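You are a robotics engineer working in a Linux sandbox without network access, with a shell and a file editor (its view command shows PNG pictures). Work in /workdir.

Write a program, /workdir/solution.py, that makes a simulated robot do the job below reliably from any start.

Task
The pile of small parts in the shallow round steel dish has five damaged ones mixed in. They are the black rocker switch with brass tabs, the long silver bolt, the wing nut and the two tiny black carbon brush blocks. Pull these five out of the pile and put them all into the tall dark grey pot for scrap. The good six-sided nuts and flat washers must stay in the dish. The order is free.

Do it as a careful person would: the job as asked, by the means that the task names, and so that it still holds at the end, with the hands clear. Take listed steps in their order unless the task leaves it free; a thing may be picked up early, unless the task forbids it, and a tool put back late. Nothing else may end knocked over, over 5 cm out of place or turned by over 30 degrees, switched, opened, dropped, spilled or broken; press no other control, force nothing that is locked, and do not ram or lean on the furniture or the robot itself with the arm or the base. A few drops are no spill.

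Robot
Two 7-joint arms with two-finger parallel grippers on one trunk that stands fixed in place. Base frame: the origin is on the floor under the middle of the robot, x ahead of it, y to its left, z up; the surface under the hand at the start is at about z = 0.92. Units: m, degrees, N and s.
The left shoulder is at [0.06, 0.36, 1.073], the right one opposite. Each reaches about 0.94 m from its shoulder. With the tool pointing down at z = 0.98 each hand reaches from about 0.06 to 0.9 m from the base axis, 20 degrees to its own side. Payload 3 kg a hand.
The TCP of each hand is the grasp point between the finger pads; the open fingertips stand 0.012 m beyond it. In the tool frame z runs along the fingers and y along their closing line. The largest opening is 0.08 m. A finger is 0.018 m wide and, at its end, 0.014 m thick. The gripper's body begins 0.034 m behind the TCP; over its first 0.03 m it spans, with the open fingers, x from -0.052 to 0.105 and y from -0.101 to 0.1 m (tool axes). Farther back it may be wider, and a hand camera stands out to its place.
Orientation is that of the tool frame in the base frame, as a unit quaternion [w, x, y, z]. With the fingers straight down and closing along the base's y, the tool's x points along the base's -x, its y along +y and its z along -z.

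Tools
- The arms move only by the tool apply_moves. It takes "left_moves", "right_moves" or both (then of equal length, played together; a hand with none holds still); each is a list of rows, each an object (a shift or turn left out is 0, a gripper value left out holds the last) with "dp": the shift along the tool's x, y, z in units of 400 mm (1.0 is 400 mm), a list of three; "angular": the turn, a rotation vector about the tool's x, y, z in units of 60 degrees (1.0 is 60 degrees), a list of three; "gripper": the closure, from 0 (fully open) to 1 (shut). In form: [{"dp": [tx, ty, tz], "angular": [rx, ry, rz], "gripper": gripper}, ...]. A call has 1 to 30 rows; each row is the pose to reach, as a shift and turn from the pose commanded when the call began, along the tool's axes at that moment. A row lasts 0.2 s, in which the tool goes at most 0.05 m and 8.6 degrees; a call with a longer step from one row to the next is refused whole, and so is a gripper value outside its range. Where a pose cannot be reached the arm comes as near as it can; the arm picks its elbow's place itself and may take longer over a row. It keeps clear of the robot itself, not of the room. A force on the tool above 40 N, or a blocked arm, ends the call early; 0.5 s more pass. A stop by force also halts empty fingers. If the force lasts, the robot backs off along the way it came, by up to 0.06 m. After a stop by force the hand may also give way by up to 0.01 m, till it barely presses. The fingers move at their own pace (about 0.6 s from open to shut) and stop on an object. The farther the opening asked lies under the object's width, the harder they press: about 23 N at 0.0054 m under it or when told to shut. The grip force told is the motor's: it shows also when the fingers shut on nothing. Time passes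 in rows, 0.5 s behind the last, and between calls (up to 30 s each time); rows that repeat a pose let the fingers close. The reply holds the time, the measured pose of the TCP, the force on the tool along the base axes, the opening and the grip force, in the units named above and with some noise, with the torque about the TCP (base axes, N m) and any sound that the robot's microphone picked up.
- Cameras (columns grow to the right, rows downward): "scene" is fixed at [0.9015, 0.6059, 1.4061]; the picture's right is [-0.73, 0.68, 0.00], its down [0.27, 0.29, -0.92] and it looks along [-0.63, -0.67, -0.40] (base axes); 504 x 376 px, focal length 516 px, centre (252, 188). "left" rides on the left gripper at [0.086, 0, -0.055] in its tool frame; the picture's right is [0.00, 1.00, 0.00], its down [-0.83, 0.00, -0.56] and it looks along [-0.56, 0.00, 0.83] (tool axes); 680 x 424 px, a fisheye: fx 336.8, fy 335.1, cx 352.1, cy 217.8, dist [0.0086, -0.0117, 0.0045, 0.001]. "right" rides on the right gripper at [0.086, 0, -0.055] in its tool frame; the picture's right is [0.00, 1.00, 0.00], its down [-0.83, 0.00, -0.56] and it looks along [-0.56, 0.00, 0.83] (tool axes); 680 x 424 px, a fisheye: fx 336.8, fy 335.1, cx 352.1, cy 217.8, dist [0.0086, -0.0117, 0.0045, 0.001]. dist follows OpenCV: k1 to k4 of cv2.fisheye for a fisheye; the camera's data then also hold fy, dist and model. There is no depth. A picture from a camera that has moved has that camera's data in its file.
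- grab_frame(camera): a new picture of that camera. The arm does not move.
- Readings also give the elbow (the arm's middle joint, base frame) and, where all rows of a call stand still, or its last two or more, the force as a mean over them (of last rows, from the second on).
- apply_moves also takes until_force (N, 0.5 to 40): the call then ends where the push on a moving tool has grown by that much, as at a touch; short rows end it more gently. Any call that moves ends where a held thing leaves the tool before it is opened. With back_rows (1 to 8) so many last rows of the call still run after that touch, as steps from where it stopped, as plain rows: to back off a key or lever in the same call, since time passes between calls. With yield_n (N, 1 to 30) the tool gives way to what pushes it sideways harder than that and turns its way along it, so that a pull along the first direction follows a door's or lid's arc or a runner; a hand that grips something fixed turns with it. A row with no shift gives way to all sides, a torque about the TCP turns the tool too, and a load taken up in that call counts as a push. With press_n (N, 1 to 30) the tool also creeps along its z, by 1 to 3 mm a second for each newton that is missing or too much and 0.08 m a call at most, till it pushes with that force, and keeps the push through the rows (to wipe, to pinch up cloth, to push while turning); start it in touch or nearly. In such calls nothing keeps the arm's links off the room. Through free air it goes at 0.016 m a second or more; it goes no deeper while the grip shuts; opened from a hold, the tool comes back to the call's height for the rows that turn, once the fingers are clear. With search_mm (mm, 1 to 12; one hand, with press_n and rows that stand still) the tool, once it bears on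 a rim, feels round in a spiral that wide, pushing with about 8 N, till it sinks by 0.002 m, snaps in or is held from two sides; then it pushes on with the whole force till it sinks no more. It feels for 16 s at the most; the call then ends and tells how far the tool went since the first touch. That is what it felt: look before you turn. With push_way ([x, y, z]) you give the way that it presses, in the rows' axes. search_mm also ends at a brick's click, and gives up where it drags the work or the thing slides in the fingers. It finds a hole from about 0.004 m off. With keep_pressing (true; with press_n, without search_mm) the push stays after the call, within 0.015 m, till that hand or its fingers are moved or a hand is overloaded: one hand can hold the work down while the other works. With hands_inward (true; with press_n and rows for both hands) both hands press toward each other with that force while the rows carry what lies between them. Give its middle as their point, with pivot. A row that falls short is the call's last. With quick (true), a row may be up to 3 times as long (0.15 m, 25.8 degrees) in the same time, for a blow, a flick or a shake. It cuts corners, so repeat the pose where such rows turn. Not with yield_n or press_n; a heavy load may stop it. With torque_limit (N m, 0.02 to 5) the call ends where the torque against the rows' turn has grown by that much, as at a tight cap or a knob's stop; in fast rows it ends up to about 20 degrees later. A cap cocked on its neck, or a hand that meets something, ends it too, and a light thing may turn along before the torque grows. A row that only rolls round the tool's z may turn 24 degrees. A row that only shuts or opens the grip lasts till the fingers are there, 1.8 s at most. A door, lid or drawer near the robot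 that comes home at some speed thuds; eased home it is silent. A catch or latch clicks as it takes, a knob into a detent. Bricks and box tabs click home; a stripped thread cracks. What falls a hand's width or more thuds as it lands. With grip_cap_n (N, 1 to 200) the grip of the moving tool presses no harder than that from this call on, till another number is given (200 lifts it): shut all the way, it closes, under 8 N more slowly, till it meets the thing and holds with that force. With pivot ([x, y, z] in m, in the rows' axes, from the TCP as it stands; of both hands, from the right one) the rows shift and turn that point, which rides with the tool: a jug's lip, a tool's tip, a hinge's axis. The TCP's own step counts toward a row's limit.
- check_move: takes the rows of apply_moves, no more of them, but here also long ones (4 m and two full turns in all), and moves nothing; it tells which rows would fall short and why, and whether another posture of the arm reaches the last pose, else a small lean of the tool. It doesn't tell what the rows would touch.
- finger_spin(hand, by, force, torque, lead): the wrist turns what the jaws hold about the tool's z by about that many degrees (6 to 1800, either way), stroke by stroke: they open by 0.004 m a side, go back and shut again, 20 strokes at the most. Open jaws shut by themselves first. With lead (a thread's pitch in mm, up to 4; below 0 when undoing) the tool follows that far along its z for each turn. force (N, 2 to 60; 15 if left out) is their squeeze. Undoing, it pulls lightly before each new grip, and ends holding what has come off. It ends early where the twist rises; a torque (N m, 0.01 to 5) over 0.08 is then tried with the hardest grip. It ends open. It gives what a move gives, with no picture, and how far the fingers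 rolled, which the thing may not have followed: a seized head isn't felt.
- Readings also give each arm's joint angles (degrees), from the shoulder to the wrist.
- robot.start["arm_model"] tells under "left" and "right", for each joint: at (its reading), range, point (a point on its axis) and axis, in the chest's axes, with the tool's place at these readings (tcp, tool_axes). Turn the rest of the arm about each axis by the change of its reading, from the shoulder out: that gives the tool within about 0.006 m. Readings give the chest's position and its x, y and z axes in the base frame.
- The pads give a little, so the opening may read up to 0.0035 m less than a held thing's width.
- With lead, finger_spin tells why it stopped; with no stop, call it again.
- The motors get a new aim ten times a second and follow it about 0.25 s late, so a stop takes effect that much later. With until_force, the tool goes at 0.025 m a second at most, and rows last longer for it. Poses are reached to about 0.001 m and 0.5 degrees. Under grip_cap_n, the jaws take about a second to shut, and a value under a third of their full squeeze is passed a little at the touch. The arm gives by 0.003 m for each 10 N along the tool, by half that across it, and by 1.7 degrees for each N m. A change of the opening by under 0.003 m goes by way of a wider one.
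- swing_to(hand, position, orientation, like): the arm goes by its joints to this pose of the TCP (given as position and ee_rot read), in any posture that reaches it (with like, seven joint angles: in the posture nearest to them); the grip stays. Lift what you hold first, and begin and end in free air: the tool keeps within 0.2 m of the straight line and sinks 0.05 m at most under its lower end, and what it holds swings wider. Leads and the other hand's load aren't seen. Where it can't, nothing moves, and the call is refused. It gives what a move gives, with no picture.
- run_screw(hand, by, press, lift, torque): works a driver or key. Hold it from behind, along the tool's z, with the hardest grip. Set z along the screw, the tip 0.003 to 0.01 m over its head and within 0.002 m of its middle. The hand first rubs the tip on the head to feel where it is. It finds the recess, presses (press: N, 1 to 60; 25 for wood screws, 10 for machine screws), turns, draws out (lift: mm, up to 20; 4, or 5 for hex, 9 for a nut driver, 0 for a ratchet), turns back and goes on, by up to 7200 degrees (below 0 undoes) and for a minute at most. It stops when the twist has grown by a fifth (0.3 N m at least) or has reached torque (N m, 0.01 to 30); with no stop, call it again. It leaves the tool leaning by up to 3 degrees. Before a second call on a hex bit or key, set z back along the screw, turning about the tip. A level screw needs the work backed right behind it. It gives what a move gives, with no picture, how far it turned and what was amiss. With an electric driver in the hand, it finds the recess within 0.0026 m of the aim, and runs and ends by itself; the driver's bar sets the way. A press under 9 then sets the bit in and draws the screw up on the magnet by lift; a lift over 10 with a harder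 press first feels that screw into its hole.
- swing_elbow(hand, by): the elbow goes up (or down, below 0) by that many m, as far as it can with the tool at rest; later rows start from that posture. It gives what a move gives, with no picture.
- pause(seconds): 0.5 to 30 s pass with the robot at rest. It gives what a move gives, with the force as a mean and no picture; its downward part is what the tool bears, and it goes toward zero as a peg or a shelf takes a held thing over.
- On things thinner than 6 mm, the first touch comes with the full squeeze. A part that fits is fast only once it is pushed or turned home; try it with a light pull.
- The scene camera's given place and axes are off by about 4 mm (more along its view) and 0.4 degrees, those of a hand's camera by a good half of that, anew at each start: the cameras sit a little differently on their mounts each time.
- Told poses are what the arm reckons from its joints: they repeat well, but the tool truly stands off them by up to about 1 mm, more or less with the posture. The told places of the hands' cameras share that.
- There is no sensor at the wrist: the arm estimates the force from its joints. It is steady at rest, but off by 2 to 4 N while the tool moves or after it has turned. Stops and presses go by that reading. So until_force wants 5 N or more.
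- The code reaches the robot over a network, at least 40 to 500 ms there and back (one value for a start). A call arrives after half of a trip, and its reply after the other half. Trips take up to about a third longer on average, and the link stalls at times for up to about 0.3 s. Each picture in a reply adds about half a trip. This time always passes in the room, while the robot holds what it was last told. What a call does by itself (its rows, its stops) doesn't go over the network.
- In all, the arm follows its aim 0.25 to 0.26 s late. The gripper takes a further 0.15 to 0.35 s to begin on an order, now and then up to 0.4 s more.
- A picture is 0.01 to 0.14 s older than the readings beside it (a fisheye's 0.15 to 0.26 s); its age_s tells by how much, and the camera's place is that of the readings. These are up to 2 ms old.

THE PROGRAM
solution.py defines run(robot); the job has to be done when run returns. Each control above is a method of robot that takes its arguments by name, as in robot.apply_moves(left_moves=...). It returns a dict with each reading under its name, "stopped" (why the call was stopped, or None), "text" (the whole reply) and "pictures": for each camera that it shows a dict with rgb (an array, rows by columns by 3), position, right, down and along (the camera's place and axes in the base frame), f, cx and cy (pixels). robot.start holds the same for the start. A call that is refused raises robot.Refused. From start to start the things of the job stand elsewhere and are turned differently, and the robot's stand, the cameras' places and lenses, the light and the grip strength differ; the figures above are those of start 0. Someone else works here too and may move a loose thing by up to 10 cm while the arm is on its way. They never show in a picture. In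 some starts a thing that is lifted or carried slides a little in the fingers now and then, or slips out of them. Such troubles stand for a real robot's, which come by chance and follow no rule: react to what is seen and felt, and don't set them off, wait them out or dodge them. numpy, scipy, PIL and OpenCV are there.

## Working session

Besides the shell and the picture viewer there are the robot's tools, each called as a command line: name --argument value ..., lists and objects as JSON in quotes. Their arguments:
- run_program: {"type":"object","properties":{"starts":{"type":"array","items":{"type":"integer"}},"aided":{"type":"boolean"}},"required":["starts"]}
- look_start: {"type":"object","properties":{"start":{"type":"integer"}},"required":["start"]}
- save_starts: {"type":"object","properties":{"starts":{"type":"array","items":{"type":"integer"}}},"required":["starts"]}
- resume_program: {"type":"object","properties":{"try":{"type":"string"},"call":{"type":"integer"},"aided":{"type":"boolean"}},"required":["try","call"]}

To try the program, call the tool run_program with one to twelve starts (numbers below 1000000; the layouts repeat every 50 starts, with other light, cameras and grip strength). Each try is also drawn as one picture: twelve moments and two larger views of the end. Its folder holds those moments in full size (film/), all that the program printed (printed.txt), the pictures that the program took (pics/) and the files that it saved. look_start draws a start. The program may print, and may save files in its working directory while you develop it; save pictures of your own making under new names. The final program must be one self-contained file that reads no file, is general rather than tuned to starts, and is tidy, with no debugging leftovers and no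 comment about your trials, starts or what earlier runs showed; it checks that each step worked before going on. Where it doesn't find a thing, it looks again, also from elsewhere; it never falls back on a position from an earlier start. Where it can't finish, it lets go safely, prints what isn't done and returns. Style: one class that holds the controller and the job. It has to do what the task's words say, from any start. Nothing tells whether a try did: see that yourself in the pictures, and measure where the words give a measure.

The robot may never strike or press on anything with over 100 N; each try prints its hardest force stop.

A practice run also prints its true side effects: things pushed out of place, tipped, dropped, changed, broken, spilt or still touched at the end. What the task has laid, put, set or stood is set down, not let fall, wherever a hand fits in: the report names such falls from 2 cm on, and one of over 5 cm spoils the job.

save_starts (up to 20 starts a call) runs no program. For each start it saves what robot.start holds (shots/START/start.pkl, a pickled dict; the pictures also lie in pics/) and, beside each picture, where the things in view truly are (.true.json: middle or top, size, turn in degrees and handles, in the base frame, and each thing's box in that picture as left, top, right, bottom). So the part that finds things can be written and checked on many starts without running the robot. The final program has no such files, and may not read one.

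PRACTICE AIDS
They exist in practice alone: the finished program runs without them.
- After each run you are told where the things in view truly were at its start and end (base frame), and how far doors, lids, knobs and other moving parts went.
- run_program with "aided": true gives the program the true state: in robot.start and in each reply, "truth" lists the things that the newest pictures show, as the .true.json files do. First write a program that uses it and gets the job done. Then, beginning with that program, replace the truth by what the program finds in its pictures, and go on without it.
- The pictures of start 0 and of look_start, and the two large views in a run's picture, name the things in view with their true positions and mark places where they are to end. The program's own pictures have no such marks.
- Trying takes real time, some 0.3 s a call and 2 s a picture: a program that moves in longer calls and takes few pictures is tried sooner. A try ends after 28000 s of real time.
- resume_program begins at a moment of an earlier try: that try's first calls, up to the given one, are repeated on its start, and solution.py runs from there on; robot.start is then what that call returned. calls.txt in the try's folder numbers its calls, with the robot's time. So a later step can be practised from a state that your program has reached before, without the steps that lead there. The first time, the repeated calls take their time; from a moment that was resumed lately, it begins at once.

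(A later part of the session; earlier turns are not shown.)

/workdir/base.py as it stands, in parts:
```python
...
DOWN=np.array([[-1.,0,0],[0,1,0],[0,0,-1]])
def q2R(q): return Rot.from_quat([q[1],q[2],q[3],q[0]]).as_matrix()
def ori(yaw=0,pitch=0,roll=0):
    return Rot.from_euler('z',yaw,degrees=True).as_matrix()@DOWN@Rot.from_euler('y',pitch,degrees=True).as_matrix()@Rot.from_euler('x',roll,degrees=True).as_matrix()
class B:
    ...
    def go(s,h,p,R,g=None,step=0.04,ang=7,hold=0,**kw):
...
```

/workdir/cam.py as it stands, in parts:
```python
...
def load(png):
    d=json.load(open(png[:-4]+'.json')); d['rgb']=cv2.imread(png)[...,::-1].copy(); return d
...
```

run_program --starts '[1,2,3,5,6,8,10,12]' --aided true

```text
start 1: the program ran to its end; ended at 211 s after 129 calls; force stops 0; side effects: washer was pushed out of place; washer was pushed out of place; picture: runs/009_start1/film.png
truly, at the start (base frame, m): spare switch middle [0.502, -0.08, 0.941], turned 90.0 degrees; steel quench pot middle [0.35, 0.255, 0.968], turned -2.0 degrees; bolt middle [0.569, -0.048, 0.943], turned 88.0 degrees; worn carbon brush middle [0.486, -0.076, 0.941], turned 91.0 degrees; used carbon brush middle [0.492, -0.017, 0.942], turned 90.0 degrees; wing nut middle [0.472, -0.05, 0.944], turned 90.0 degrees; nut middle [0.538, -0.095, 0.938], turned 90.0 degrees; spare switch rocker middle [0.513, -0.08, 0.941], turned to -10.0 degrees (shut -10.0, open 10.0); nut middle [0.519, -0.062, 0.938], turned 90.0 degrees; washer middle [0.55, -0.064, 0.935], turned 90.0 degrees; washer middle [0.532, -0.006, 0.935], turned 90.0 degrees; steel parts dish middle [0.52, -0.05, 0.941], turned 90.0 degrees; nut middle [0.519, -0.038, 0.938], turned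 90.0 degrees; dusting brush middle [0.66, -0.41, 0.928], turned 98.0 degrees; washer middle [0.55, -0.036, 0.935], turned 90.0 degrees; top right small parts cabinet drawer middle [0.4, -0.644, 1.089], slid to 0.0 (shut 0.0, open 0.125)
truly, at the end (base frame, m): spare switch middle [0.354, 0.262, 0.938], turned 100.0 degrees; steel quench pot middle [0.348, 0.265, 0.968], turned -1.0 degrees; bolt middle [0.344, 0.265, 0.933], turned 91.0 degrees; worn carbon brush middle [0.505, -0.079, 0.939], turned 111.0 degrees; used carbon brush middle [0.373, 0.286, 0.927], turned 83.0 degrees; wing nut middle [0.363, 0.277, 0.934], turned 118.0 degrees; nut middle [0.505, -0.044, 0.938], turned 90.0 degrees; steel parts dish middle [0.534, -0.033, 0.941], turned 95.0 degrees; washer middle [0.494, -0.06, 0.935], turned 135.0 degrees; nut middle [0.513, -0.062, 0.938], turned 89.0 degrees; washer middle [0.538, -0.064, 0.935], turned 73.0 degrees; washer middle [0.521, -0.08, 0.935], turned 126.0 degrees; nut middle [0.541, -0.086, 0.938], turned 83.0 degrees; pin spanner middle [0.731, 0.093, 0.924], turned 96.0 degrees
truly, parts that move: spare switch rocker turns from -10 (shut) to 10 (open) degrees: -10 at the start, -10 to -10 on the way, -10 at the end; top right small parts cabinet drawer slides from 0 (shut) to 125 (open) mm: 0 at the start, 0 to 0 on the way, 0 at the end; middle right small parts cabinet drawer slides from 0 (shut) to 125 (open) mm: 0 at the start, 0 to 0 on the way, 0 at the end; top middle small parts cabinet drawer slides from 0 (shut) to 125 (open) mm: 0 at the start, 0 to 0 on the way, 0 at the end; brush box flap turns from 0 (shut) to 130 (open) degrees: -0 at the start, -0 to -0 on the way, -0 at the end

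start 2: the program ran to its end; ended at 190 s after 118 calls; force stops 0; side effects: none; picture: runs/009_start2/film.png
truly, at the start (base frame, m): spare switch middle [0.452, -0.08, 0.941], turned 90.0 degrees; steel quench pot middle [0.466, 0.315, 0.968], turned -62.0 degrees; bolt middle [0.519, -0.048, 0.943], turned 88.0 degrees; worn carbon brush middle [0.436, -0.076, 0.941], turned 91.0 degrees; used carbon brush middle [0.442, -0.017, 0.942], turned 90.0 degrees; wing nut middle [0.422, -0.05, 0.944], turned 90.0 degrees; nut middle [0.488, -0.095, 0.938], turned 90.0 degrees; spare switch rocker middle [0.463, -0.08, 0.941], turned to -10.0 degrees (shut -10.0, open 10.0); washer middle [0.5, -0.064, 0.935], turned 90.0 degrees; nut middle [0.469, -0.062, 0.938], turned 90.0 degrees; pin spanner middle [0.681, 0.093, 0.924], turned 96.0 degrees; steel parts dish middle [0.47, -0.05, 0.941], turned 90.0 degrees; nut middle [0.469, -0.038, 0.938], turned 90.0 degrees; washer middle [0.5, -0.036, 0.935], turned 90.0 degrees; washer middle [0.482, -0.006, 0.935], turned 90.0 degrees; dusting brush middle [0.61, -0.41, 0.928], turned 98.0 degrees
truly, at the end (base frame, m): spare switch middle [0.487, 0.328, 0.947], turned 109.0 degrees; steel quench pot middle [0.464, 0.32, 0.968], turned -65.0 degrees; bolt middle [0.461, 0.321, 0.933], turned 87.0 degrees; worn carbon brush middle [0.47, 0.314, 0.927], turned 141.0 degrees; wing nut middle [0.485, 0.322, 0.93], turned 97.0 degrees; combination pliers handle middle [0.747, 0.366, 0.929], turned to 0.0 degrees (shut 0.0, open 32.0); combination pliers middle [0.732, 0.394, 0.929], turned -2.0 degrees; grinder plug middle [0.76, 0.259, 0.933], turned 110.0 degrees; pin spanner middle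 [0.681, 0.093, 0.924], turned 96.0 degrees; insulating tape middle [0.75, 0.47, 0.929], turned 90.0 degrees; washer middle [0.482, -0.006, 0.935], turned 90.0 degrees; washer middle [0.494, -0.036, 0.935], turned 90.0 degrees; nut middle [0.469, -0.038, 0.938], turned 90.0 degrees; steel parts dish middle [0.47, -0.05, 0.941], turned 89.0 degrees; diagonal pliers middle [0.876, 0.254, 0.929], turned 81.0 degrees; washer middle [0.495, -0.061, 0.935], turned 85.0 degrees
truly, parts that move: spare switch rocker turns from -10 (shut) to 10 (open) degrees: -10 at the start, -10 to -10 on the way, -10 at the end; top right small parts cabinet drawer slides from 0 (shut) to 125 (open) mm: 0 at the start, 0 to 0 on the way, 0 at the end; middle right small parts cabinet drawer slides from 0 (shut) to 125 (open) mm: 0 at the start, 0 to 0 on the way, 0 at the end; bottom right small parts cabinet drawer slides from 0 (shut) to 125 (open) mm: 0 at the start, 0 to 0 on the way, 0 at the end; middle middle small parts cabinet drawer slides from 0 (shut) to 125 (open) mm: 0 at the start, 0 to 0 on the way, 0 at the end; brush box flap turns from 0 (shut) to 130 (open) degrees: -0 at the start, -0 to -0 on the way, -0 at the end; combination pliers handle turns from 0 (shut) to 32 (open) degrees: 0 at the start, 0 to 0 on the way, 0 at the end

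start 3: the program ran to its end; ended at 170 s after 130 calls; force stops 8, the hardest at 57 N; side effects: quench pot was pushed out of place; washer was pushed out of place; parts dish was pushed out of place; nut was pushed out of place; picture: runs/009_start3/film.png
truly, at the start (base frame, m): spare switch middle [0.502, -0.13, 0.941], turned 90.0 degrees; steel quench pot middle [0.529, 0.107, 0.968], turned -67.0 degrees; bolt middle [0.569, -0.098, 0.943], turned 88.0 degrees; worn carbon brush middle [0.486, -0.126, 0.941], turned 91.0 degrees; used carbon brush middle [0.492, -0.067, 0.942], turned 90.0 degrees; wing nut middle [0.472, -0.1, 0.944], turned 90.0 degrees; top right small parts cabinet drawer middle [0.4, -0.694, 1.089], slid to 0.0 (shut 0.0, open 0.125); dusting brush middle [0.66, -0.46, 0.928], turned 98.0 degrees; nut middle [0.538, -0.145, 0.938], turned 90.0 degrees; spare switch rocker middle [0.513, -0.13, 0.941], turned to -10.0 degrees (shut -10.0, open 10.0); steel flat bar middle [0.59, -0.56, 0.924], turned 90.0 degrees; washer middle [0.532, -0.056, 0.935], turned 90.0 degrees
truly, at the end (base frame, m): spare switch middle [0.445, -0.103, 0.954], turned -44.0 degrees; steel quench pot middle [0.457, -0.093, 0.988], turned 131.0 degrees; bolt middle [0.463, -0.087, 0.952], turned -62.0 degrees; used carbon brush middle [0.434, -0.113, 0.945], turned 49.0 degrees; wing nut middle [0.446, -0.087, 0.947], turned -54.0 degrees; nut middle [0.518, -0.095, 0.938], turned 140.0 degrees; nut middle [0.507, -0.116, 0.938], turned 54.0 degrees; washer middle [0.499, -0.079, 0.935], turned -168.0 degrees; steel parts dish middle [0.472, -0.079, 0.941], turned 151.0 degrees; pin spanner middle [0.731, 0.043, 0.924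], turned 96.0 degrees; flat screwdriver middle [0.759, -0.233, 0.93], turned -70.0 degrees; dusting brush middle [0.66, -0.46, 0.928], turned 98.0 degrees
truly, parts that move: top right small parts cabinet drawer slides from 0 (shut) to 125 (open) mm: 0 at the start, 0 to 0 on the way, 0 at the end; spare switch rocker turns from -10 (shut) to 10 (open) degrees: -10 at the start, -10 to -10 on the way, -10 at the end; middle right small parts cabinet drawer slides from 0 (shut) to 125 (open) mm: 0 at the start, 0 to 0 on the way, 0 at the end; top middle small parts cabinet drawer slides from 0 (shut) to 125 (open) mm: 0 at the start, 0 to 0 on the way, 0 at the end; bottom right small parts cabinet drawer slides from 0 (shut) to 125 (open) mm: 0 at the start, 0 to 0 on the way, 0 at the end; brush box flap turns from 0 (shut) to 130 (open) degrees: -0 at the start, -0 to -0 on the way, -0 at the end
go [-24.2 -73.9  69.3] err [ 7.8  1.1 45. ] stopped in row 3 (left hand): the force on the tool passed its limit at 40 N (the readings are from after the stop); the commanded pose is now the measured one F [2.2, 3.4, 3.9] op 0.0174 9.4 []
go [-18.9 -71.2  65.8] err [13.1  3.8 63. ] stopped in row 9 (left hand): the force on the tool passed its limit at 41 N (the readings are from after the stop); the commanded pose is now the measured one F [-0.2, 4.7, 4.5] op 0.0174 9.5 []
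go [-15.7 -70.1  62.8] err [16.3  4.9 60. ] stopped in row 2 (left hand): the force on the tool passed its limit at 46 N (the readings are from after the stop); the commanded pose is now the measured one F [2.2, 5.0, 2.1] op 0.0169 22.8 []
go [-16.6 -68.8  61.6] err [15.4  6.2 23.8] stopped in row 4 (left hand): the force on the tool passed its limit at 50 N (the readings are from after the stop); the commanded pose is now the measured one F [3.6, 5.1, 3.1] op 0.0169 23.2 []
go [-25.3 -71.3  70.9] err [ 2.7 -3.3 48.6] stopped in row 3 (left hand): the force on the tool passed its limit at 57 N (the readings are from after the stop); the commanded pose is now the measured one F [1.3, 0.8, 2.6] op 0.0341 0.1 []
go [-22.3 -74.7  69.1] err [ 5.7 -6.7 71.8] stopped in row 9 (left hand): the force on the tool passed its limit at 46 N (the readings are from after the stop); the commanded pose is now the measured one F [2.9, -0.5, 2.2] op 0.0319 1.0 []
go [-20.1 -75.2  64.8] err [ 7.9 -7.2 67.5] stopped in row 2 (left hand): the force on the tool passed its limit at 42 N (the readings are from after the stop); the commanded pose is now the measured one F [2.5, 3.9, -3.3] op 0.0046 22.4 []
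go [-20.8 -70.9  61.3] err [ 7.2 -2.9 29. ] stopped in row 4 (left hand): the force on the tool passed its limit at 48 N (the readings are from after the stop); the commanded pose is now the measured one F [1.3, 2.1, 3.2] op 0.0315 0.1 []

start 5: the program ran to its end; ended at 157 s after 128 calls; force stops 0; side effects: washer was pushed out of place; picture: runs/009_start5/film.png
truly, at the start (base frame, m): spare switch middle [0.452, -0.08, 0.941], turned 90.0 degrees; steel quench pot middle [0.613, 0.236, 0.968], turned 104.0 degrees; bolt middle [0.519, -0.048, 0.943], turned 88.0 degrees; worn carbon brush middle [0.436, -0.077, 0.941], turned 91.0 degrees; used carbon brush middle [0.442, -0.017, 0.942], turned 90.0 degrees; wing nut middle [0.422, -0.05, 0.944], turned 90.0 degrees; dusting brush middle [0.61, -0.41, 0.928], turned 98.0 degrees; flat screwdriver middle [0.708, -0.183, 0.93], turned -70.0 degrees; nut middle [0.488, -0.095, 0.938], turned 90.0 degrees; spare switch rocker middle [0.462, -0.081, 0.941], turned to -10.0 degrees (shut -10.0, open 10.0); washer middle [0.5, -0.064, 0.935], turned 90.0 degrees; nut middle [0.469, -0.062, 0.938], turned 90.0 degrees; washer middle [0.5, -0.036, 0.935], turned 90.0 degrees; steel flat bar middle [0.54, -0.51, 0.924], turned 90.0 degrees; steel parts dish middle [0.47, -0.05, 0.941], turned 90.0 degrees; brush box flap middle [0.75, -0.075, 0.936], turned to -0.0 degrees (shut 0.0, open 130.0)
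truly, at the end (base frame, m): spare switch middle [0.623, 0.264, 0.95], turned -113.0 degrees; steel quench pot middle [0.611, 0.242, 0.968], turned 101.0 degrees; bolt middle [0.608, 0.244, 0.933], turned 87.0 degrees; worn carbon brush middle [0.452, -0.079, 0.941], turned 130.0 degrees; used carbon brush middle [0.626, 0.237, 0.931], turned -160.0 degrees; wing nut middle [0.587, 0.243, 0.929], turned 95.0 degrees; spare switch rocker middle [0.633, 0.26, 0.95], turned to -10.0 degrees (shut -10.0, open 10.0); grinder plug middle [0.76, 0.259, 0.933], turned 110.0 degrees; pin spanner middle [0.681, 0.093, 0.924], turned 96.0 degrees; combination pliers handle middle [0.747, 0.366, 0.929], turned to 0.0 degrees (shut 0.0, open 32.0); combination pliers middle [0.732, 0.393, 0.929], turned -2.0 degrees; diagonal pliers middle [0.876, 0.254, 0.929], turned 81.0 degrees; insulating tape middle [0.75, 0.47, 0.929], turned 90.0 degrees; diagonal pliers handle middle [0.906, 0.263, 0.929], turned to 0.0 degrees (shut 0.0, open 32.0); cross-head screwdriver middle [0.981, 0.213, 0.928], turned 114.0 degrees; steel parts dish middle [0.491, -0.038, 0.941], turned 95.0 degrees
truly, parts that move: spare switch rocker turns from -10 (shut) to 10 (open) degrees: -10 at the start, -10 to -10 on the way, -10 at the end; brush box flap turns from 0 (shut) to 130 (open) degrees: -0 at the start, -0 to -0 on the way, -0 at the end; middle right small parts cabinet drawer slides from 0 (shut) to 125 (open) mm: 0 at the start, 0 to 0 on the way, 0 at the end; bottom right small parts cabinet drawer slides from 0 (shut) to 125 (open) mm: 0 at the start, 0 to 0 on the way, 0 at the end; middle middle small parts cabinet drawer slides from 0 (shut) to 125 (open) mm: 0 at the start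, 0 to 0 on the way, 0 at the end; combination pliers handle turns from 0 (shut) to 32 (open) degrees: 0 at the start, 0 to 0 on the way, 0 at the end; diagonal pliers handle turns from 0 (shut) to 32 (open) degrees: 0 at the start, 0 to 0 on the way, 0 at the end

start 6: the program ran to its end; ended at 144 s after 128 calls; force stops 0; side effects: none; picture: runs/009_start6/film.png
truly, at the start (base frame, m): spare switch middle [0.452, -0.13, 0.941], turned 90.0 degrees; steel quench pot middle [0.494, 0.119, 0.968], turned -97.0 degrees; bolt middle [0.519, -0.098, 0.943], turned 88.0 degrees; worn carbon brush middle [0.436, -0.126, 0.941], turned 91.0 degrees; used carbon brush middle [0.442, -0.067, 0.942], turned 90.0 degrees; wing nut middle [0.422, -0.1, 0.944], turned 90.0 degrees; nut middle [0.488, -0.145, 0.938], turned 90.0 degrees; spare switch rocker middle [0.463, -0.13, 0.941], turned to -10.0 degrees (shut -10.0, open 10.0); nut middle [0.469, -0.112, 0.938], turned 90.0 degrees; washer middle [0.5, -0.114, 0.935], turned 90.0 degrees; steel parts dish middle [0.47, -0.1, 0.941], turned 90.0 degrees; nut middle [0.469, -0.088, 0.938], turned 90.0 degrees; washer middle [0.5, -0.086, 0.935], turned 90.0 degrees; washer middle [0.482, -0.056, 0.935], turned 90.0 degrees; pin spanner middle [0.681, 0.043, 0.924], turned 96.0 degrees; dusting brush middle [0.61, -0.46, 0.928], turned 98.0 degrees
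truly, at the end (base frame, m): spare switch middle [0.465, 0.133, 0.933], turned 84.0 degrees; steel quench pot middle [0.49, 0.129, 0.968], turned -102.0 degrees; bolt middle [0.487, 0.133, 0.933], turned 82.0 degrees; worn carbon brush middle [0.499, 0.156, 0.927], turned -144.0 degrees; used carbon brush middle [0.511, 0.153, 0.927], turned -161.0 degrees; wing nut middle [0.505, 0.132, 0.934], turned 61.0 degrees; spare switch rocker middle [0.465, 0.133, 0.944], turned to -10.0 degrees (shut -10.0, open 10.0); pin spanner middle [0.681, 0.043, 0.924], turned 96.0 degrees; washer middle [0.486, -0.067, 0.935], turned 81.0 degrees; nut middle [0.472, -0.096, 0.938], turned 80.0 degrees; washer middle [0.495, -0.098, 0.935], turned 79.0 degrees; steel parts dish middle [0.474, -0.106, 0.941], turned 80.0 degrees; grinder plug middle [0.76, 0.209, 0.933], turned 110.0 degrees; nut middle [0.469, -0.119, 0.938], turned 80.0 degrees; washer middle [0.49, -0.128, 0.935], turned 79.0 degrees; nut middle [0.482, -0.154, 0.938], turned 80.0 degrees
truly, parts that move: spare switch rocker turns from -10 (shut) to 10 (open) degrees: -10 at the start, -10 to -10 on the way, -10 at the end; top right small parts cabinet drawer slides from 0 (shut) to 125 (open) mm: 0 at the start, 0 to 0 on the way, 0 at the end; middle right small parts cabinet drawer slides from 0 (shut) to 125 (open) mm: 0 at the start, 0 to 0 on the way, 0 at the end; brush box flap turns from 0 (shut) to 130 (open) degrees: -0 at the start, -0 to -0 on the way, -0 at the end

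start 8: the program ran to its end; ended at 314 s after 187 calls; force stops 0; side effects: parts dish was pushed out of place; nut was pushed out of place; picture: runs/009_start8/film.png
truly, at the start (base frame, m): spare switch middle [0.502, -0.03, 0.941], turned 90.0 degrees; steel quench pot middle [0.435, 0.418, 0.968], turned 103.0 degrees; bolt middle [0.569, 0.002, 0.943], turned 88.0 degrees; worn carbon brush middle [0.486, -0.027, 0.941], turned 91.0 degrees; used carbon brush middle [0.492, 0.033, 0.942], turned 90.0 degrees; wing nut middle [0.472, 0.0, 0.944], turned 90.0 degrees; nut middle [0.538, -0.045, 0.938], turned 90.0 degrees; spare switch rocker middle [0.512, -0.031, 0.941], turned to -10.0 degrees (shut -10.0, open 10.0); nut middle [0.519, -0.012, 0.938], turned 90.0 degrees; washer middle [0.55, -0.014, 0.935], turned 90.0 degrees; steel parts dish middle [0.52, 0.0, 0.941], turned 90.0 degrees; nut middle [0.519, 0.012, 0.938], turned 90.0 degrees; washer middle [0.55, 0.014, 0.935], turned 90.0 degrees; dusting brush middle [0.66, -0.36, 0.928], turned 98.0 degrees; washer middle [0.532, 0.044, 0.935], turned 90.0 degrees; flat screwdriver middle [0.758, -0.133, 0.93], turned -70.0 degrees
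truly, at the end (base frame, m): spare switch middle [0.432, 0.393, 0.933], turned 174.0 degrees; steel quench pot middle [0.435, 0.417, 0.968], turned 102.0 degrees; bolt middle [0.443, 0.435, 0.933], turned 149.0 degrees; worn carbon brush middle [0.506, -0.063, 0.937], turned 96.0 degrees; used carbon brush middle [0.529, 0.002, 0.942], turned 82.0 degrees; wing nut middle [0.435, 0.418, 0.93], turned 146.0 degrees; spare switch rocker middle [0.432, 0.393, 0.944], turned to -0.3 degrees (shut -10.0, open 10.0); combination pliers middle [0.782, 0.443, 0.929], turned -2.0 degrees; combination pliers handle middle [0.797, 0.416, 0.929], turned to 0.0 degrees (shut 0.0, open 32.0); insulating tape middle [0.8, 0.52, 0.929], turned 90.0 degrees; grinder plug middle [0.81, 0.309, 0.933], turned 110.0 degrees; pin spanner middle [0.731, 0.143, 0.924], turned 96.0 degrees; washer middle [0.495, 0.01, 0.935], turned 98.0 degrees; nut middle [0.516, 0.003, 0.938], turned 59.0 degrees; steel flat bar middle [0.59, -0.46, 0.924], turned 90.0 degrees
truly, parts that move: spare switch rocker turns from -10 (shut) to 10 (open) degrees: -10 at the start, -10 to 0.1 on the way, -0.3 at the end; top right small parts cabinet drawer slides from 0 (shut) to 125 (open) mm: 0 at the start, 0 to 0 on the way, 0 at the end; middle right small parts cabinet drawer slides from 0 (shut) to 125 (open) mm: 0 at the start, 0 to 0 on the way, 0 at the end; middle middle small parts cabinet drawer slides from 0 (shut) to 125 (open) mm: 0 at the start, 0 to 0 on the way, 0 at the end; bottom right small parts cabinet drawer slides from 0 (shut) to 125 (open) mm: 0 at the start, 0 to 0 on the way, 0 at the end; bottom middle small parts cabinet drawer slides from 0 (shut) to 125 (open) mm: 0 at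 the start, 0 to 0 on the way, 0 at the end; brush box flap turns from 0 (shut) to 130 (open) degrees: -0 at the start, -0 to -0 on the way, -0 at the end; combination pliers handle turns from 0 (shut) to 32 (open) degrees: 0 at the start, 0 to 0 on the way, 0 at the end
go [ 42.4  51.3 115.2] err [ 127.4 -346.7  -18.8] stopped in row 2 (left hand): the held thing left the tool; the commanded pose is now the measured one F [-4.0, 2.4, 3.3] op 0.0 20.5 []

start 10: the program crashed; ended at 170 s after 122 calls; force stops 6, the hardest at 48 N; side effects: quench pot tipped; quench pot was pushed out of place; washer was pushed out of place; quench pot is still touched; picture: runs/009_start10/film.png
truly, at the start (base frame, m): spare switch middle [0.452, -0.03, 0.941], turned 90.0 degrees; steel quench pot middle [0.363, 0.318, 0.968], turned 149.0 degrees; bolt middle [0.519, 0.002, 0.943], turned 88.0 degrees; worn carbon brush middle [0.436, -0.027, 0.941], turned 91.0 degrees; used carbon brush middle [0.442, 0.033, 0.942], turned 90.0 degrees; wing nut middle [0.422, 0.0, 0.944], turned 90.0 degrees; spare switch rocker middle [0.462, -0.031, 0.941], turned to -10.0 degrees (shut -10.0, open 10.0); nut middle [0.488, -0.045, 0.938], turned 90.0 degrees; nut middle [0.469, -0.012, 0.938], turned 90.0 degrees; washer middle [0.5, -0.014, 0.935], turned 90.0 degrees; nut middle [0.469, 0.012, 0.938], turned 90.0 degrees; steel parts dish middle [0.47, 0.0, 0.941], turned 90.0 degrees; washer middle [0.5, 0.014, 0.935], turned 90.0 degrees; washer middle [0.482, 0.044, 0.935], turned 90.0 degrees; grinder plug middle [0.76, 0.309, 0.933], turned 110.0 degrees; combination pliers handle middle [0.747, 0.416, 0.929], turned to 0.0 degrees (shut 0.0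, open 32.0)
truly, at the end (base frame, m): steel quench pot middle [0.469, -0.01, 0.983], turned -133.0 degrees; nut middle [0.511, -0.033, 0.938], turned 63.0 degrees; steel parts dish middle [0.47, 0.0, 0.941], turned 87.0 degrees; washer middle [0.517, 0.012, 0.935], turned 133.0 degrees; washer middle [0.505, 0.032, 0.935], turned 97.0 degrees; brush box flap middle [0.75, -0.025, 0.936], turned to -0.0 degrees (shut 0.0, open 130.0); carbon brush box middle [0.75, -0.025, 0.928], turned 104.0 degrees; pin spanner middle [0.681, 0.143, 0.924], turned 96.0 degrees; flat screwdriver middle [0.708, -0.133, 0.93], turned -70.0 degrees; blue lead middle [0.81, -0.116, 0.921], turned 104.0 degrees; dusting brush middle [0.61, -0.36, 0.928], turned 98.0 degrees; steel flat bar middle [0.54, -0.46, 0.924], turned 90.0 degrees; tape measure middle [0.865, -0.231, 0.937], turned 93.0 degrees
truly, parts that move: spare switch rocker turns from -10 (shut) to 10 (open) degrees: -10 at the start, -10 to -10 on the way, -10 at the end; combination pliers handle turns from 0 (shut) to 32 (open) degrees: 0 at the start, 0 to 0 on the way, 0 at the end; middle right small parts cabinet drawer slides from 0 (shut) to 125 (open) mm: 0 at the start, 0 to 0 on the way, 0 at the end; middle middle small parts cabinet drawer slides from 0 (shut) to 125 (open) mm: 0 at the start, 0 to 0 on the way, 0 at the end; bottom right small parts cabinet drawer slides from 0 (shut) to 125 (open) mm: 0 at the start, 0 to 0 on the way, 0 at the end; brush box flap turns from 0 (shut) to 130 (open) degrees: -0 at the start, -0 to -0 on the way, -0 at the end
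go [-73.4  25.4  58.2] err [ 8.6  1.4 33.9] stopped in row 3 (left hand): the force on the tool passed its limit at 42 N (the readings are from after the stop); the commanded pose is now the measured one F [0.9, 3.4, 7.2] op 0.0139 0.2 []
go [-72.6  25.1  58.2] err [ 9.4  1.1 55.4] stopped in row 7 (left hand): the force on the tool passed its limit at 45 N (the readings are from after the stop); the commanded pose is now the measured one F [1.5, 2.3, 5.7] op 0.0136 0.1 []
go [-72.4  24.5  58. ] err [ 9.6  0.5 55.2] stopped in row 2 (left hand): the force on the tool passed its limit at 40 N (the readings are from after the stop); the commanded pose is now the measured one F [-0.8, 0.0, 9.4] op 0.0081 4.3 []
go [-73.   24.3  58. ] err [ 9.   0.3 20.2] stopped in row 3 (left hand): the force on the tool passed its limit at 48 N (the readings are from after the stop); the commanded pose is now the measured one F [0.2, 2.4, 9.8] op 0.0139 0.0 []
go [-33.1  10.7  93.6] err [-0.1 -1.3 23.3] stopped in row 12 (left hand): the force on the tool passed its limit at 45 N (the readings are from after the stop); the commanded pose is now the measured one F [0.3, 1.0, 1.0] op 0.0297 0.0 []
go [-30.6  11.5  92.9] err [ 2.4 -0.5 70.6] stopped in row 4 (left hand): the force on the tool passed its limit at 46 N (the readings are from after the stop); the commanded pose is now the measured one F [1.5, 0.5, 3.9] op 0.0297 0.2 []
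Traceback (most recent call last):
  File "solution.py", line 103, in run
    for v in path[1:]: go(P(v),y,step=0.003,hold=1)
                       ~~^^^^^^^^^^^^^^^^^^^^^^^^^^
  File "solution.py", line 75, in go
    r=b.go('left',p0+(np.array(p)-p0)*i/n,ori(y0+(y-y0)*i/n),**k)
  File "solution.py", line 21, in go
    s.last=s.r.apply_moves(**{h+'_moves':rows},**kw)
           ~~~~~~~~~~~~~~~^^^^^^^^^^^^^^^^^^^^^^^^^^
Refused: the rows must be a list of 1 to 30 entries

start 12: the program ran to its end; ended at 182 s after 144 calls; force stops 0; side effects: none; picture: runs/009_start12/film.png
truly, at the start (base frame, m): spare switch middle [0.502, -0.13, 0.941], turned 90.0 degrees; steel quench pot middle [0.447, 0.161, 0.968], turned -154.0 degrees; bolt middle [0.569, -0.098, 0.943], turned 88.0 degrees; worn carbon brush middle [0.486, -0.126, 0.941], turned 91.0 degrees; used carbon brush middle [0.492, -0.067, 0.942], turned 90.0 degrees; wing nut middle [0.472, -0.1, 0.944], turned 90.0 degrees; pin spanner middle [0.731, 0.043, 0.924], turned 96.0 degrees; grinder plug middle [0.81, 0.209, 0.933], turned 110.0 degrees; washer middle [0.532, -0.056, 0.935], turned 90.0 degrees; nut middle [0.538, -0.145, 0.938], turned 90.0 degrees; spare switch rocker middle [0.513, -0.13, 0.941], turned to -10.0 degrees (shut -10.0, open 10.0); washer middle [0.55, -0.086, 0.935], turned 90.0 degrees; nut middle [0.519, -0.112, 0.938], turned 90.0 degrees; combination pliers handle middle [0.797, 0.316, 0.929], turned to 0.0 degrees (shut 0.0, open 32.0); nut middle [0.519, -0.088, 0.938], turned 90.0 degrees; washer middle [0.55, -0.114, 0.935], turned 90.0 degrees
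truly, at the end (base frame, m): spare switch middle [0.468, 0.161, 0.935], turned 91.0 degrees; steel quench pot middle [0.444, 0.16, 0.968], turned -158.0 degrees; bolt middle [0.425, 0.163, 0.93], turned 92.0 degrees; worn carbon brush middle [0.452, 0.164, 0.931], turned 108.0 degrees; used carbon brush middle [0.434, 0.156, 0.932], turned 88.0 degrees; wing nut middle [0.451, 0.171, 0.934], turned 65.0 degrees; washer middle [0.532, -0.056, 0.935], turned 90.0 degrees; nut middle [0.526, -0.086, 0.938], turned 100.0 degrees; washer middle [0.547, -0.086, 0.935], turned 88.0 degrees; steel parts dish middle [0.52, -0.1, 0.941], turned 90.0 degrees; nut middle [0.524, -0.113, 0.938], turned 93.0 degrees; pin spanner middle [0.731, 0.043, 0.924], turned 96.0 degrees; washer middle [0.546, -0.112, 0.935], turned 87.0 degrees; nut middle [0.538, -0.145, 0.938], turned 90.0 degrees; grinder plug middle [0.81, 0.209, 0.933], turned 110.0 degrees; combination pliers handle middle [0.797, 0.316, 0.929], turned to 0.0 degrees (shut 0.0, open 32.0)
truly, parts that move: spare switch rocker turns from -10 (shut) to 10 (open) degrees: -10 at the start, -10 to -10 on the way, -10 at the end; combination pliers handle turns from 0 (shut) to 32 (open) degrees: 0 at the start, 0 to 0 on the way, 0 at the end; top right small parts cabinet drawer slides from 0 (shut) to 125 (open) mm: 0 at the start, 0 to 0 on the way, 0 at the end; middle right small parts cabinet drawer slides from 0 (shut) to 125 (open) mm: 0 at the start, 0 to 0 on the way, 0 at the end; brush box flap turns from 0 (shut) to 130 (open) degrees: -0 at the start, -0 to -0 on the way, -0 at the end
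go [-31.4 -16.1 118.7] err [  45.6 -156.1  -15.3] stopped in row 3 (left hand): the held thing left the tool; the commanded pose is now the measured one F [-0.3, 2.0, 3.4] op 0.0 24.4 []
```

```bash
cd /workdir; for s in 1 2 3 6; do echo == $s; cut -c1-210 runs/009_start$s/notes.txt | grep -v STOP | head -22; done; python3 -c "
import pickle,numpy as np
from base import *
L=pickle.load(open('runs/009_start1/log.pkl','rb'))
for r in L[:16]:
    s=r['state']; print(r['tag'],s['clock'],s['left_position'],Rot.from_matrix(q2R(s['left_ee_rot'])@DOWN.T).as_rotvec(degrees=True).round(1),s['left_joint angles'],s['left_elbow'][2],s['text'].split('chest axes')[1][50:].replace('\n',' ')[:200],[l for l in s['text'].split('\n') if 'allow' in l])
"
```

```text
== 1
q -200 [11.3, 15.7, 33.2, 105.6, -9.6, 61.6, -151.8]
q -110 [19.9, 14.3, 23.6, 105.9, -6.5, 61.1, -63.8]
q -20 [27.8, 13.6, 15.1, 105.9, -4.1, 60.8, 24.4]
q 70 [35.3, 13.4, 7.0, 105.7, -2.1, 61.0, 113.1]
bolt open 0.0083 0.0083 rel [  2.   5. -10.] 89.0 1
used carbon brush open 0.0051 0.0051 rel [-0.  3. -6.] 90.0 0
wing nut open 0.0022 0.0022 rel [ -0. -10. -11.] 91.0 1
t 130.9 MOVED worn carbon brush [0.486, -0.076, 0.941] -> [0.488, -0.094, 0.939] 111.0 58
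spare switch open 0.0166 0.0166 rel [ -0. -20. -14.] 91.0 0
t 144.2 MOVED steel quench pot [0.348, 0.258, 0.968] -> [0.348, 0.265, 0.968] -1.0 0
odd worn carbon brush [-32. -44.  -7.] {'name': 'worn carbon brush', 'centre': [0.488, -0.094, 0.939], 'size': [0.014, 0.006, 0.015], 'yaw': 111.0, 'tilt': 58, 'foot_top_z': [0.928, 0.949]}
t 191.7 MOVED steel parts dish [0.52, -0.05, 0.941] -> [0.534, -0.033, 0.941] 95.0 0
worn carbon brush open 0.0 0.0 rel [ 157. -344.  -44.] 111.0 58
in pot [True, True, True, True, np.False_]
== 2
q -200 [21.9, 7.9, 24.0, 113.9, -3.7, 59.1, -152.6]
q -110 [26.5, 7.5, 19.2, 114.3, -2.9, 58.7, -62.8]
q -20 [30.9, 7.2, 14.6, 114.5, -2.2, 58.4, 26.8]
q 70 [35.1, 7.1, 10.3, 114.4, -1.4, 58.5, 116.1]
bolt open 0.0083 0.0083 rel [-0.  4. -8.] 89.0 1
t 57.5 MOVED steel quench pot [0.466, 0.315, 0.968] -> [0.46, 0.314, 0.968] -65.0 0
used carbon brush open 0.005 0.005 rel [-0.  2. -7.] 90.0 0
wing nut open 0.0022 0.0022 rel [  0. -10. -13.] 91.0 1
spare switch open 0.0167 0.0167 rel [  0. -20. -14.] 90.0 0
worn carbon brush open 0.0049 0.0049 rel [-1. -4. -6.] 91.0 1
in pot [True, True, True, True, True]
== 3
q -200 [16.9, 22.4, 32.6, 96.8, -13.3, 64.7, -146.5]
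q -110 [26.5, 20.4, 21.1, 97.2, -7.9, 63.8, -59.9]
q -20 [35.8, 19.6, 10.5, 97.0, -3.7, 63.8, 27.5]
q 70 [44.7, 19.1, 0.4, 97.4, 0.0, 63.2, 114.9]
bolt open 0.0084 0.0086 rel [  0.   6. -10.] 89.0 1
used carbon brush open 0.0053 0.0053 rel [ 0.  3. -7.] 90.0 0
wing nut open 0.0022 0.0022 rel [ -0. -10. -12.] 91.0 1
t 108.6 MOVED steel quench pot [0.529, 0.108, 0.968] -> [0.529, 0.114, 0.968] -63.0 0
spare switch open 0.0169 0.0169 rel [  0. -20. -16.] 90.0 0
t 116.2 MOVED steel quench pot [0.529, 0.114, 0.968] -> [0.529, 0.114, 1.044] -63.0 0
t 119.2 MOVED spare switch [0.529, 0.107, 1.042] -> [0.52, -0.121, 1.022] 90.0 0
t 119.2 MOVED steel quench pot [0.529, 0.114, 1.044] -> [0.52, -0.114, 1.024] -63.0 0
t 119.2 MOVED bolt [0.524, 0.115, 1.009] -> [0.515, -0.112, 0.989] 93.0 0
t 119.2 MOVED used carbon brush [0.558, 0.122, 1.003] -> [0.55, -0.105, 0.984] -131.0 90
t 119.2 MOVED wing nut [0.553, 0.116, 1.006] -> [0.545, -0.111, 0.987] 90.0 90
t 120.9 MOVED spare switch [0.52, -0.121, 1.022] -> [0.49, -0.145, 1.002] 90.0 1
t 120.9 MOVED steel quench pot [0.52, -0.114, 1.024] -> [0.5, -0.129, 0.994] -68.0 17
t 120.9 MOVED bolt [0.515, -0.112, 0.989] -> [0.499, -0.127, 0.958] 85.0 17
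t 120.9 MOVED used carbon brush [0.55, -0.105, 0.984] -> [0.536, -0.115, 0.962] -138.0 93
t 120.9 MOVED wing nut [0.545, -0.111, 0.987] -> [0.524, -0.131, 0.959] 83.0 82
stops so far: 1, the hardest at 40 N
stopped in row 3 (left hand): the force on the tool passed its limit at 40 N (the readings are from after the stop); the commanded pose is now the measured one
== 6
q -200 [25.4, 14.7, 25.0, 105.5, -7.2, 61.5, -146.7]
q -110 [32.7, 13.7, 16.9, 106.0, -4.5, 60.8, -58.6]
q -20 [39.7, 13.4, 9.4, 105.9, -2.6, 60.8, 29.9]
q 70 [50.3, 13.3, -2.1, 105.8, 0.4, 61.0, 118.0]
bolt open 0.0084 0.0083 rel [ 0.  4. -8.] 89.0 0
t 40.5 MOVED steel quench pot [0.494, 0.119, 0.968] -> [0.488, 0.117, 0.968] -99.0 0
used carbon brush open 0.0051 0.0051 rel [ 0.  3. -6.] 90.0 0
wing nut open 0.0022 0.0022 rel [  0.  -9. -12.] 90.0 1
t 90.7 MOVED worn carbon brush [0.436, -0.126, 0.941] -> [0.432, -0.132, 0.937] -157.0 93
t 95.9 MOVED steel quench pot [0.49, 0.118, 0.968] -> [0.491, 0.124, 0.968] -98.0 0
spare switch open 0.0169 0.0169 rel [ -0. -21. -18.] 90.0 8
odd worn carbon brush [-38. -32.  -9.] {'name': 'worn carbon brush', 'centre': [0.432, -0.132, 0.937], 'size': [0.014, 0.006, 0.015], 'yaw': -157.0, 'tilt': 93, 'foot_top_z': [0.933, 0.94]}
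t 133.0 MOVED steel parts dish [0.47, -0.1, 0.941] -> [0.474, -0.106, 0.941] 80.0 0
worn carbon brush open 0.0079 0.0078 rel [ -1.  -1. -12.] 153.0 106
in pot [True, True, True, True, True]
over 3.7 [0.4697, 0.0797, 1.2502] [0.2 0.  0.1] [13.0, -11.7, 18.9, 104.6, 3.6, 86.6, 31.4] 1.3981  [-0.0001, 0.0002, 1.0]] ["left joints allow a turn about the tool's z of: [240.0, -90.0]"]
mid 7.9 [0.5204, -0.0506, 1.1502] [ -0.3   0.1 -90.2] [19.9, 10.9, 24.1, 93.8, -4.4, 76.2, -45.5] 1.369 0]] ["left joints allow a turn about the tool's z of: [160.0, -160.0]"]
s0 12.8 [0.5202, -0.0503, 1.0395] [  0.2   0.  160.1] [11.3, 15.7, 33.2, 105.6, -9.6, 61.6, -151.8] 1.3579 0]] ["left joints allow a turn about the tool's z of: [60.0, -270.0]"]
s0 17.2 [0.5201, -0.0499, 1.04] [-0.000e+00 -1.000e-01 -1.098e+02] [19.9, 14.3, 23.6, 105.9, -6.5, 61.1, -63.8] 1.3611 0]] ["left joints allow a turn about the tool's z of: [150.0, -180.0]"]
s0 21.6 [0.5204, -0.0502, 1.0404] [  0.   -0.2 -20. ] [27.8, 13.6, 15.1, 105.9, -4.1, 60.8, 24.4] 1.361 0]] ["left joints allow a turn about the tool's z of: [240.0, -90.0]"]
s0 25.9 [0.5204, -0.0502, 1.0401] [ 0.1 -0.1 70. ] [35.3, 13.4, 7.0, 105.7, -2.1, 61.0, 113.1] 1.361 0]] ["left joints allow a turn about the tool's z of: [330.0, 0.0]"]
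pre 28.5 [0.5193, -0.0505, 1.0398] [ 0.1 -0.1 89.8] [91.6, 21.9, -55.8, 105.2, 20.1, 63.5, 118.4] 1.3489 0]] ["left joints allow a turn about the tool's z of: [340.0, -20.0]"]
hover 30.9 [0.5683, -0.0516, 1.016] [-0.1  0.1 90.2] [81.8, 30.6, -51.1, 97.2, 26.0, 64.9, 113.4] 1.319 0]] ["left joints allow a turn about the tool's z of: [340.0, -20.0]"]
held 42.2 [0.562, -0.0523, 1.0602] [-0.1  0.  90.3] [83.5, 27.1, -52.9, 95.1, 22.9, 69.2, 115.6] 1.3309 1, -0.0001, 1.0]] ["left joints allow a turn about the tool's z of: [340.0, -20.0]"]
pot 46.3 [0.3507, 0.1843, 1.0803] [ 0.1  0.  90. ] [145.9, 66.2, -128.9, 148.9, 45.4, 87.2, 79.7] 1.2479 0.0, 1.0]] ["left joints allow a turn about the tool's z of: [300.0, -50.0]"]
pot2 48.2 [0.3434, 0.2505, 1.0601] [ 0.   0.  90.2] [143.7, 68.7, -132.4, 156.5, 43.7, 85.2, 70.9] 1.24 003, 1.0]] ["left joints allow a turn about the tool's z of: [290.0, -60.0]"]
in 51.7 [0.3434, 0.2505, 0.9839] [ 0.  0. 90.] [144.9, 66.1, -121.6, 163.5, 53.6, 75.3, 69.4] 1.2401 001, 1.0]] ["left joints allow a turn about the tool's z of: [290.0, -60.0]"]
after 55.7 [0.3436, 0.2508, 1.0604] [-0.1  0.  90.2] [143.7, 68.8, -132.4, 156.5, 43.7, 85.2, 70.9] 1.2389 01, 0.0001, 1.0]] ["left joints allow a turn about the tool's z of: [290.0, -60.0]"]
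pre 59.3 [0.5206, -0.0497, 1.04] [ 0.   0.1 90.2] [107.4, 54.6, -88.5, 101.8, 55.5, 82.0, 98.6] 1.2539 0.0, 1.0]] ["left joints allow a turn about the tool's z of: [330.0, -20.0]"]
hover 61.6 [0.4927, -0.0197, 1.0167] [ 0.   0.  90.2] [114.7, 55.4, -91.7, 112.5, 57.0, 78.8, 95.1] 1.2538 0]] ["left joints allow a turn about the tool's z of: [330.0, -30.0]"]
held 72.5 [0.4923, -0.0194, 1.0599] [ 0.  0. 90.] [115.4, 53.3, -95.4, 109.6, 53.6, 82.6, 96.5] 1.2678 001, 1.0]] ["left joints allow a turn about the tool's z of: [330.0, -30.0]"]
```

```bash
cd /workdir; for s in 5 8 12; do echo == $s; cut -c1-200 runs/009_start$s/notes.txt | grep -v "^q" | head -22; done; cat > tl.py <<'E'
import pickle,numpy as np,sys
L=pickle.load(open(sys.argv[1]+'/log.pkl','rb'))
for i,r in enumerate(L):
    if not int(sys.argv[2])<=i<int(sys.argv[3]): continue
    s=r['state']; print(i,r['tag'],s['clock'],s['left_position'],s['left_opening'],s['left_ft_force'],' | '.join('%s %s %s %s'%(t['name'][:11],t['centre'],t.get('yaw'),t.get('tilt')) for t in sorted(r['truth'],key=lambda t:t['name']) if any(n in t['name'] for n in sys.argv[4:])))
E
python3 tl.py runs/009_start2 8 14 pot;  python3 tl.py runs/009_start2 29 35 pot
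```

```text
== 5
bolt open 0.0083 0.0083 rel [ 0.  4. -8.] 89.0 0
used carbon brush open 0.0051 0.0051 rel [ 0.  2. -6.] 90.0 0
wing nut open 0.0022 0.0022 rel [  0. -12. -11.] 90.0 2
t 97.7 MOVED worn carbon brush [0.437, -0.077, 0.941] -> [0.437, -0.086, 0.941] 89.0 0
spare switch open 0.0169 0.0168 rel [  0. -21. -14.] 91.0 0
odd worn carbon brush [-33. -36.  -5.] {'name': 'worn carbon brush', 'centre': [0.437, -0.086, 0.941], 'size': [0.014, 0.006, 0.015], 'yaw': 89.0, 'tilt': 0, 'foot_top_z': [0.934, 0.949]}
t 142.9 MOVED steel parts dish [0.47, -0.05, 0.941] -> [0.491, -0.038, 0.941] 95.0 0
worn carbon brush open 0.0 0.0 rel [-160. -321.  -42.] 130.0 0
in pot [True, True, True, True, np.False_]
== 8
t 38.4 STOP stopped in row 2 (left hand): the held thing left the tool; the commanded pose is now the measured one [0.5624, 0.0013, 1.0612] 0.0 0.001, 1.0]]
stopped in row 2 (left hand): the held thing left the tool; the commanded pose is now the measured one
lost bolt {'name': 'bolt', 'centre': [0.578, 0.01, 0.954], 'size': [0.058, 0.02, 0.017], 'yaw': 136.0, 'tilt': 136, 'foot_top_z': [0.927, 0.982]}
odd bolt [58. 10.  8.] {'name': 'bolt', 'centre': [0.578, 0.01, 0.954], 'size': [0.058, 0.02, 0.017], 'yaw': 136.0, 'tilt': 136, 'foot_top_z': [0.927, 0.982]}
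t 78.9 MOVED spare switch [0.502, -0.03, 0.941] -> [0.525, -0.026, 0.941] 131.0 0
t 78.9 MOVED worn carbon brush [0.486, -0.027, 0.941] -> [0.519, -0.039, 0.937] 73.0 93
t 78.9 MOVED used carbon brush [0.492, 0.033, 0.942] -> [0.538, 0.028, 0.938] 142.0 90
t 78.9 MOVED wing nut [0.473, 0.0, 0.944] -> [0.511, 0.007, 0.944] 63.0 0
t 78.9 MOVED steel parts dish [0.52, 0.0, 0.941] -> [0.5, -0.01, 0.941] 90.0 0
bolt open 0.0087 0.0086 rel [ -4.   0. -11.] 140.0 132
odd used carbon brush [38. 38. -8.] {'name': 'used carbon brush', 'centre': [0.538, 0.028, 0.938], 'size': [0.014, 0.006, 0.016], 'yaw': 142.0, 'tilt': 90, 'foot_top_z': [0.934, 0.943]}
t 131.7 MOVED spare switch [0.525, -0.026, 0.941] -> [0.507, -0.047, 0.941] 139.0 0
t 131.7 MOVED worn carbon brush [0.519, -0.039, 0.937] -> [0.503, -0.062, 0.937] 81.0 93
t 131.7 MOVED wing nut [0.511, 0.007, 0.944] -> [0.509, -0.003, 0.94] 118.0 90
t 131.7 MOVED steel parts dish [0.5, -0.01, 0.941] -> [0.482, -0.036, 0.941] 92.0 0
used carbon brush open 0.0 0.0 rel [  93. -415.  -40.] 117.0 123
odd wing nut [27. 33. -6.] {'name': 'wing nut', 'centre': [0.509, -0.003, 0.94], 'size': [0.038, 0.012, 0.019], 'yaw': 118.0, 'tilt': 90, 'foot_top_z': [0.934, 0.946]}
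t 186.2 MOVED spare switch [0.507, -0.047, 0.941] -> [0.513, -0.048, 0.946] 149.0 18
t 186.2 MOVED worn carbon brush [0.503, -0.062, 0.937] -> [0.514, -0.06, 0.937] 95.0 93
wing nut open 0.0078 0.0078 rel [  2.   7. -17.] 118.0 91
odd spare switch [ 29. -11.  -0.] {'name': 'spare switch', 'centre': [0.513, -0.048, 0.946], 'size': [0.054, 0.018, 0.014], 'yaw': 149.0, 'tilt': 18, 'foot_top_z': [0.931, 0.962]}
spare switch open 0.022 0.022 rel [-4. -0. -8.] 149.0 17
== 12
bolt open 0.0082 0.0083 rel [ 1.  5. -9.] 88.0 7
used carbon brush open 0.005 0.005 rel [ 1.  4. -6.] 90.0 0
wing nut open 0.0022 0.0022 rel [  0. -10. -12.] 91.0 1
t 100.5 STOP stopped in row 3 (left hand): the held thing left the tool; the commanded pose is now the measured one [0.4886, -0.0661, 1.0647] 0.0  0.0014, 1.0]]
stopped in row 3 (left hand): the held thing left the tool; the commanded pose is now the measured one
lost spare switch {'name': 'spare switch', 'centre': [0.506, -0.104, 0.943], 'size': [0.054, 0.018, 0.014], 'yaw': 94.0, 'tilt': 90, 'foot_top_z': [0.934, 0.952]}
odd spare switch [-14.  -4.  -3.] {'name': 'spare switch', 'centre': [0.506, -0.104, 0.943], 'size': [0.054, 0.018, 0.014], 'yaw': 94.0, 'tilt': 90, 'foot_top_z': [0.934, 0.952]}
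spare switch open 0.0132 0.0132 rel [  0.   3. -10.] 94.0 88
worn carbon brush open 0.0048 0.0048 rel [-0. -0. -6.] 91.0 1
in pot [True, True, True, True, True]
8 held 44.4 [0.5121, -0.0509, 1.0597] 0.0083 [1.3, -0.5, -2.9] steel quenc [0.466, 0.315, 0.968] -62.0 0
9 pot 47.7 [0.4656, 0.2445, 1.0805] 0.0083 [4.0, -2.6, -0.5] steel quenc [0.466, 0.315, 0.968] -62.0 0
10 pot2 49.8 [0.4588, 0.3105, 1.0602] 0.0083 [2.0, -1.0, -1.7] steel quenc [0.466, 0.315, 0.968] -62.0 0
11 in 53.5 [0.4591, 0.3106, 0.983] 0.0083 [2.1, -0.8, -1.0] steel quenc [0.466, 0.315, 0.968] -62.0 0
12 after 57.5 [0.4595, 0.3113, 1.0604] 0.0151 [0.5, -2.7, -2.0] steel quenc [0.46, 0.314, 0.968] -65.0 0
13 pre 61.4 [0.4694, -0.0502, 1.0397] 0.0799 [2.4, -0.3, -0.2] steel quenc [0.46, 0.314, 0.968] -65.0 0
29 held 136.8 [0.4524, -0.06, 1.0604] 0.0167 [3.3, -1.7, -2.1] steel quenc [0.462, 0.314, 0.968] -65.0 0
30 pot 140.2 [0.4616, 0.2445, 1.0799] 0.0167 [3.2, -2.6, -2.1] steel quenc [0.462, 0.314, 0.968] -65.0 0
31 pot2 142.5 [0.4631, 0.333, 1.0606] 0.0167 [2.9, -2.8, -2.2] steel quenc [0.462, 0.314, 0.968] -65.0 0
32 in 146.2 [0.4639, 0.3332, 0.9873] 0.0167 [0.3, -2.1, 9.9] steel quenc [0.464, 0.317, 0.968] -65.0 0
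33 after 150.9 [0.4629, 0.3342, 1.0603] 0.0238 [3.6, -1.4, -1.2] steel quenc [0.464, 0.32, 0.968] -65.0 0
34 pre 154.9 [0.4695, -0.0505, 1.0394] 0.0799 [4.1, -2.1, -1.1] steel quenc [0.464, 0.32, 0.968] -65.0 0
```

```bash
cd /workdir; grep -v STOP runs/009_start10/notes.txt 2>/dev/null | cut -c1-150 | head; cat base.py > solution.py; cat >> solution.py <<'E'
def run(robot):
    b=B(robot)
    def pot():
        r=robot.grab_frame(camera='scene'); return np.array([t for t in r['truth'] if 'pot' in t['name']][0]['centre'])
    c=pot(); R=ori(0)
    b.go('left',[c[0],c[1],1.06],R,g=1,hold=2)
    out=[]
    for d,far in (([0,-1,0],0.032),([-1,0,0],0.036)):
      for t in (8,18,28,36,43):
        z=1.015+0.012-t/1000
        b.go('left',[c[0],c[1],z],R,step=0.02)
        p=np.array([c[0],c[1],z])+np.array(d)*far
        r=b.go('left',p,R,step=0.003,hold=2); c2=pot()
        print(d,'depth',t,'rel',((np.array(r['left_position'])-c2)[:2]*1000).round(1),'z',r['left_position'][2],r['left_ft_force']); c=c2
    b.go('left',[c[0],c[1],0.99],R)
    r=b.go('left',[c[0],c[1],0.975],R,step=0.001,until_force=5); print('body touch',r['left_position'],r['left_ft_force'])
    b.go('left',[c[0],c[1],0.9835],R); b.go('left',[c[0],c[1]+0.008,0.9835],R)
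    for op in (8,14,20,26,32):
        r=b.go('left',[c[0],c[1]+0.008,0.9835],R,g=1-op/80,hold=4); print(op,r['left_opening'],r['left_grip_force'],r['left_ft_force'],((np.array(r['left_position'])-pot())[:2]*1000).round(1))
    b.go('left',[c[0],c[1]+0.008,0.9835],R,g=1,hold=4)
    b.go('left',[c[0],c[1],1.06],R)
    def chk(p,R):
        p0,R0=b.cmd['left']; print(p,robot.check_move(left_moves=[{'dp':list(R0.T@(np.array(p)-p0)/0.4),'angular':list(Rot.from_matrix(R0.T@R).as_rotvec(degrees=True)/60)}]))
    chk([0.669,-0.198,0.95],ori(-90)); chk([0.602,-0.21,0.95],ori(-90)); chk([0.669,-0.198,0.95],ori(-90,-20))
E
```

```text
(no output)
```

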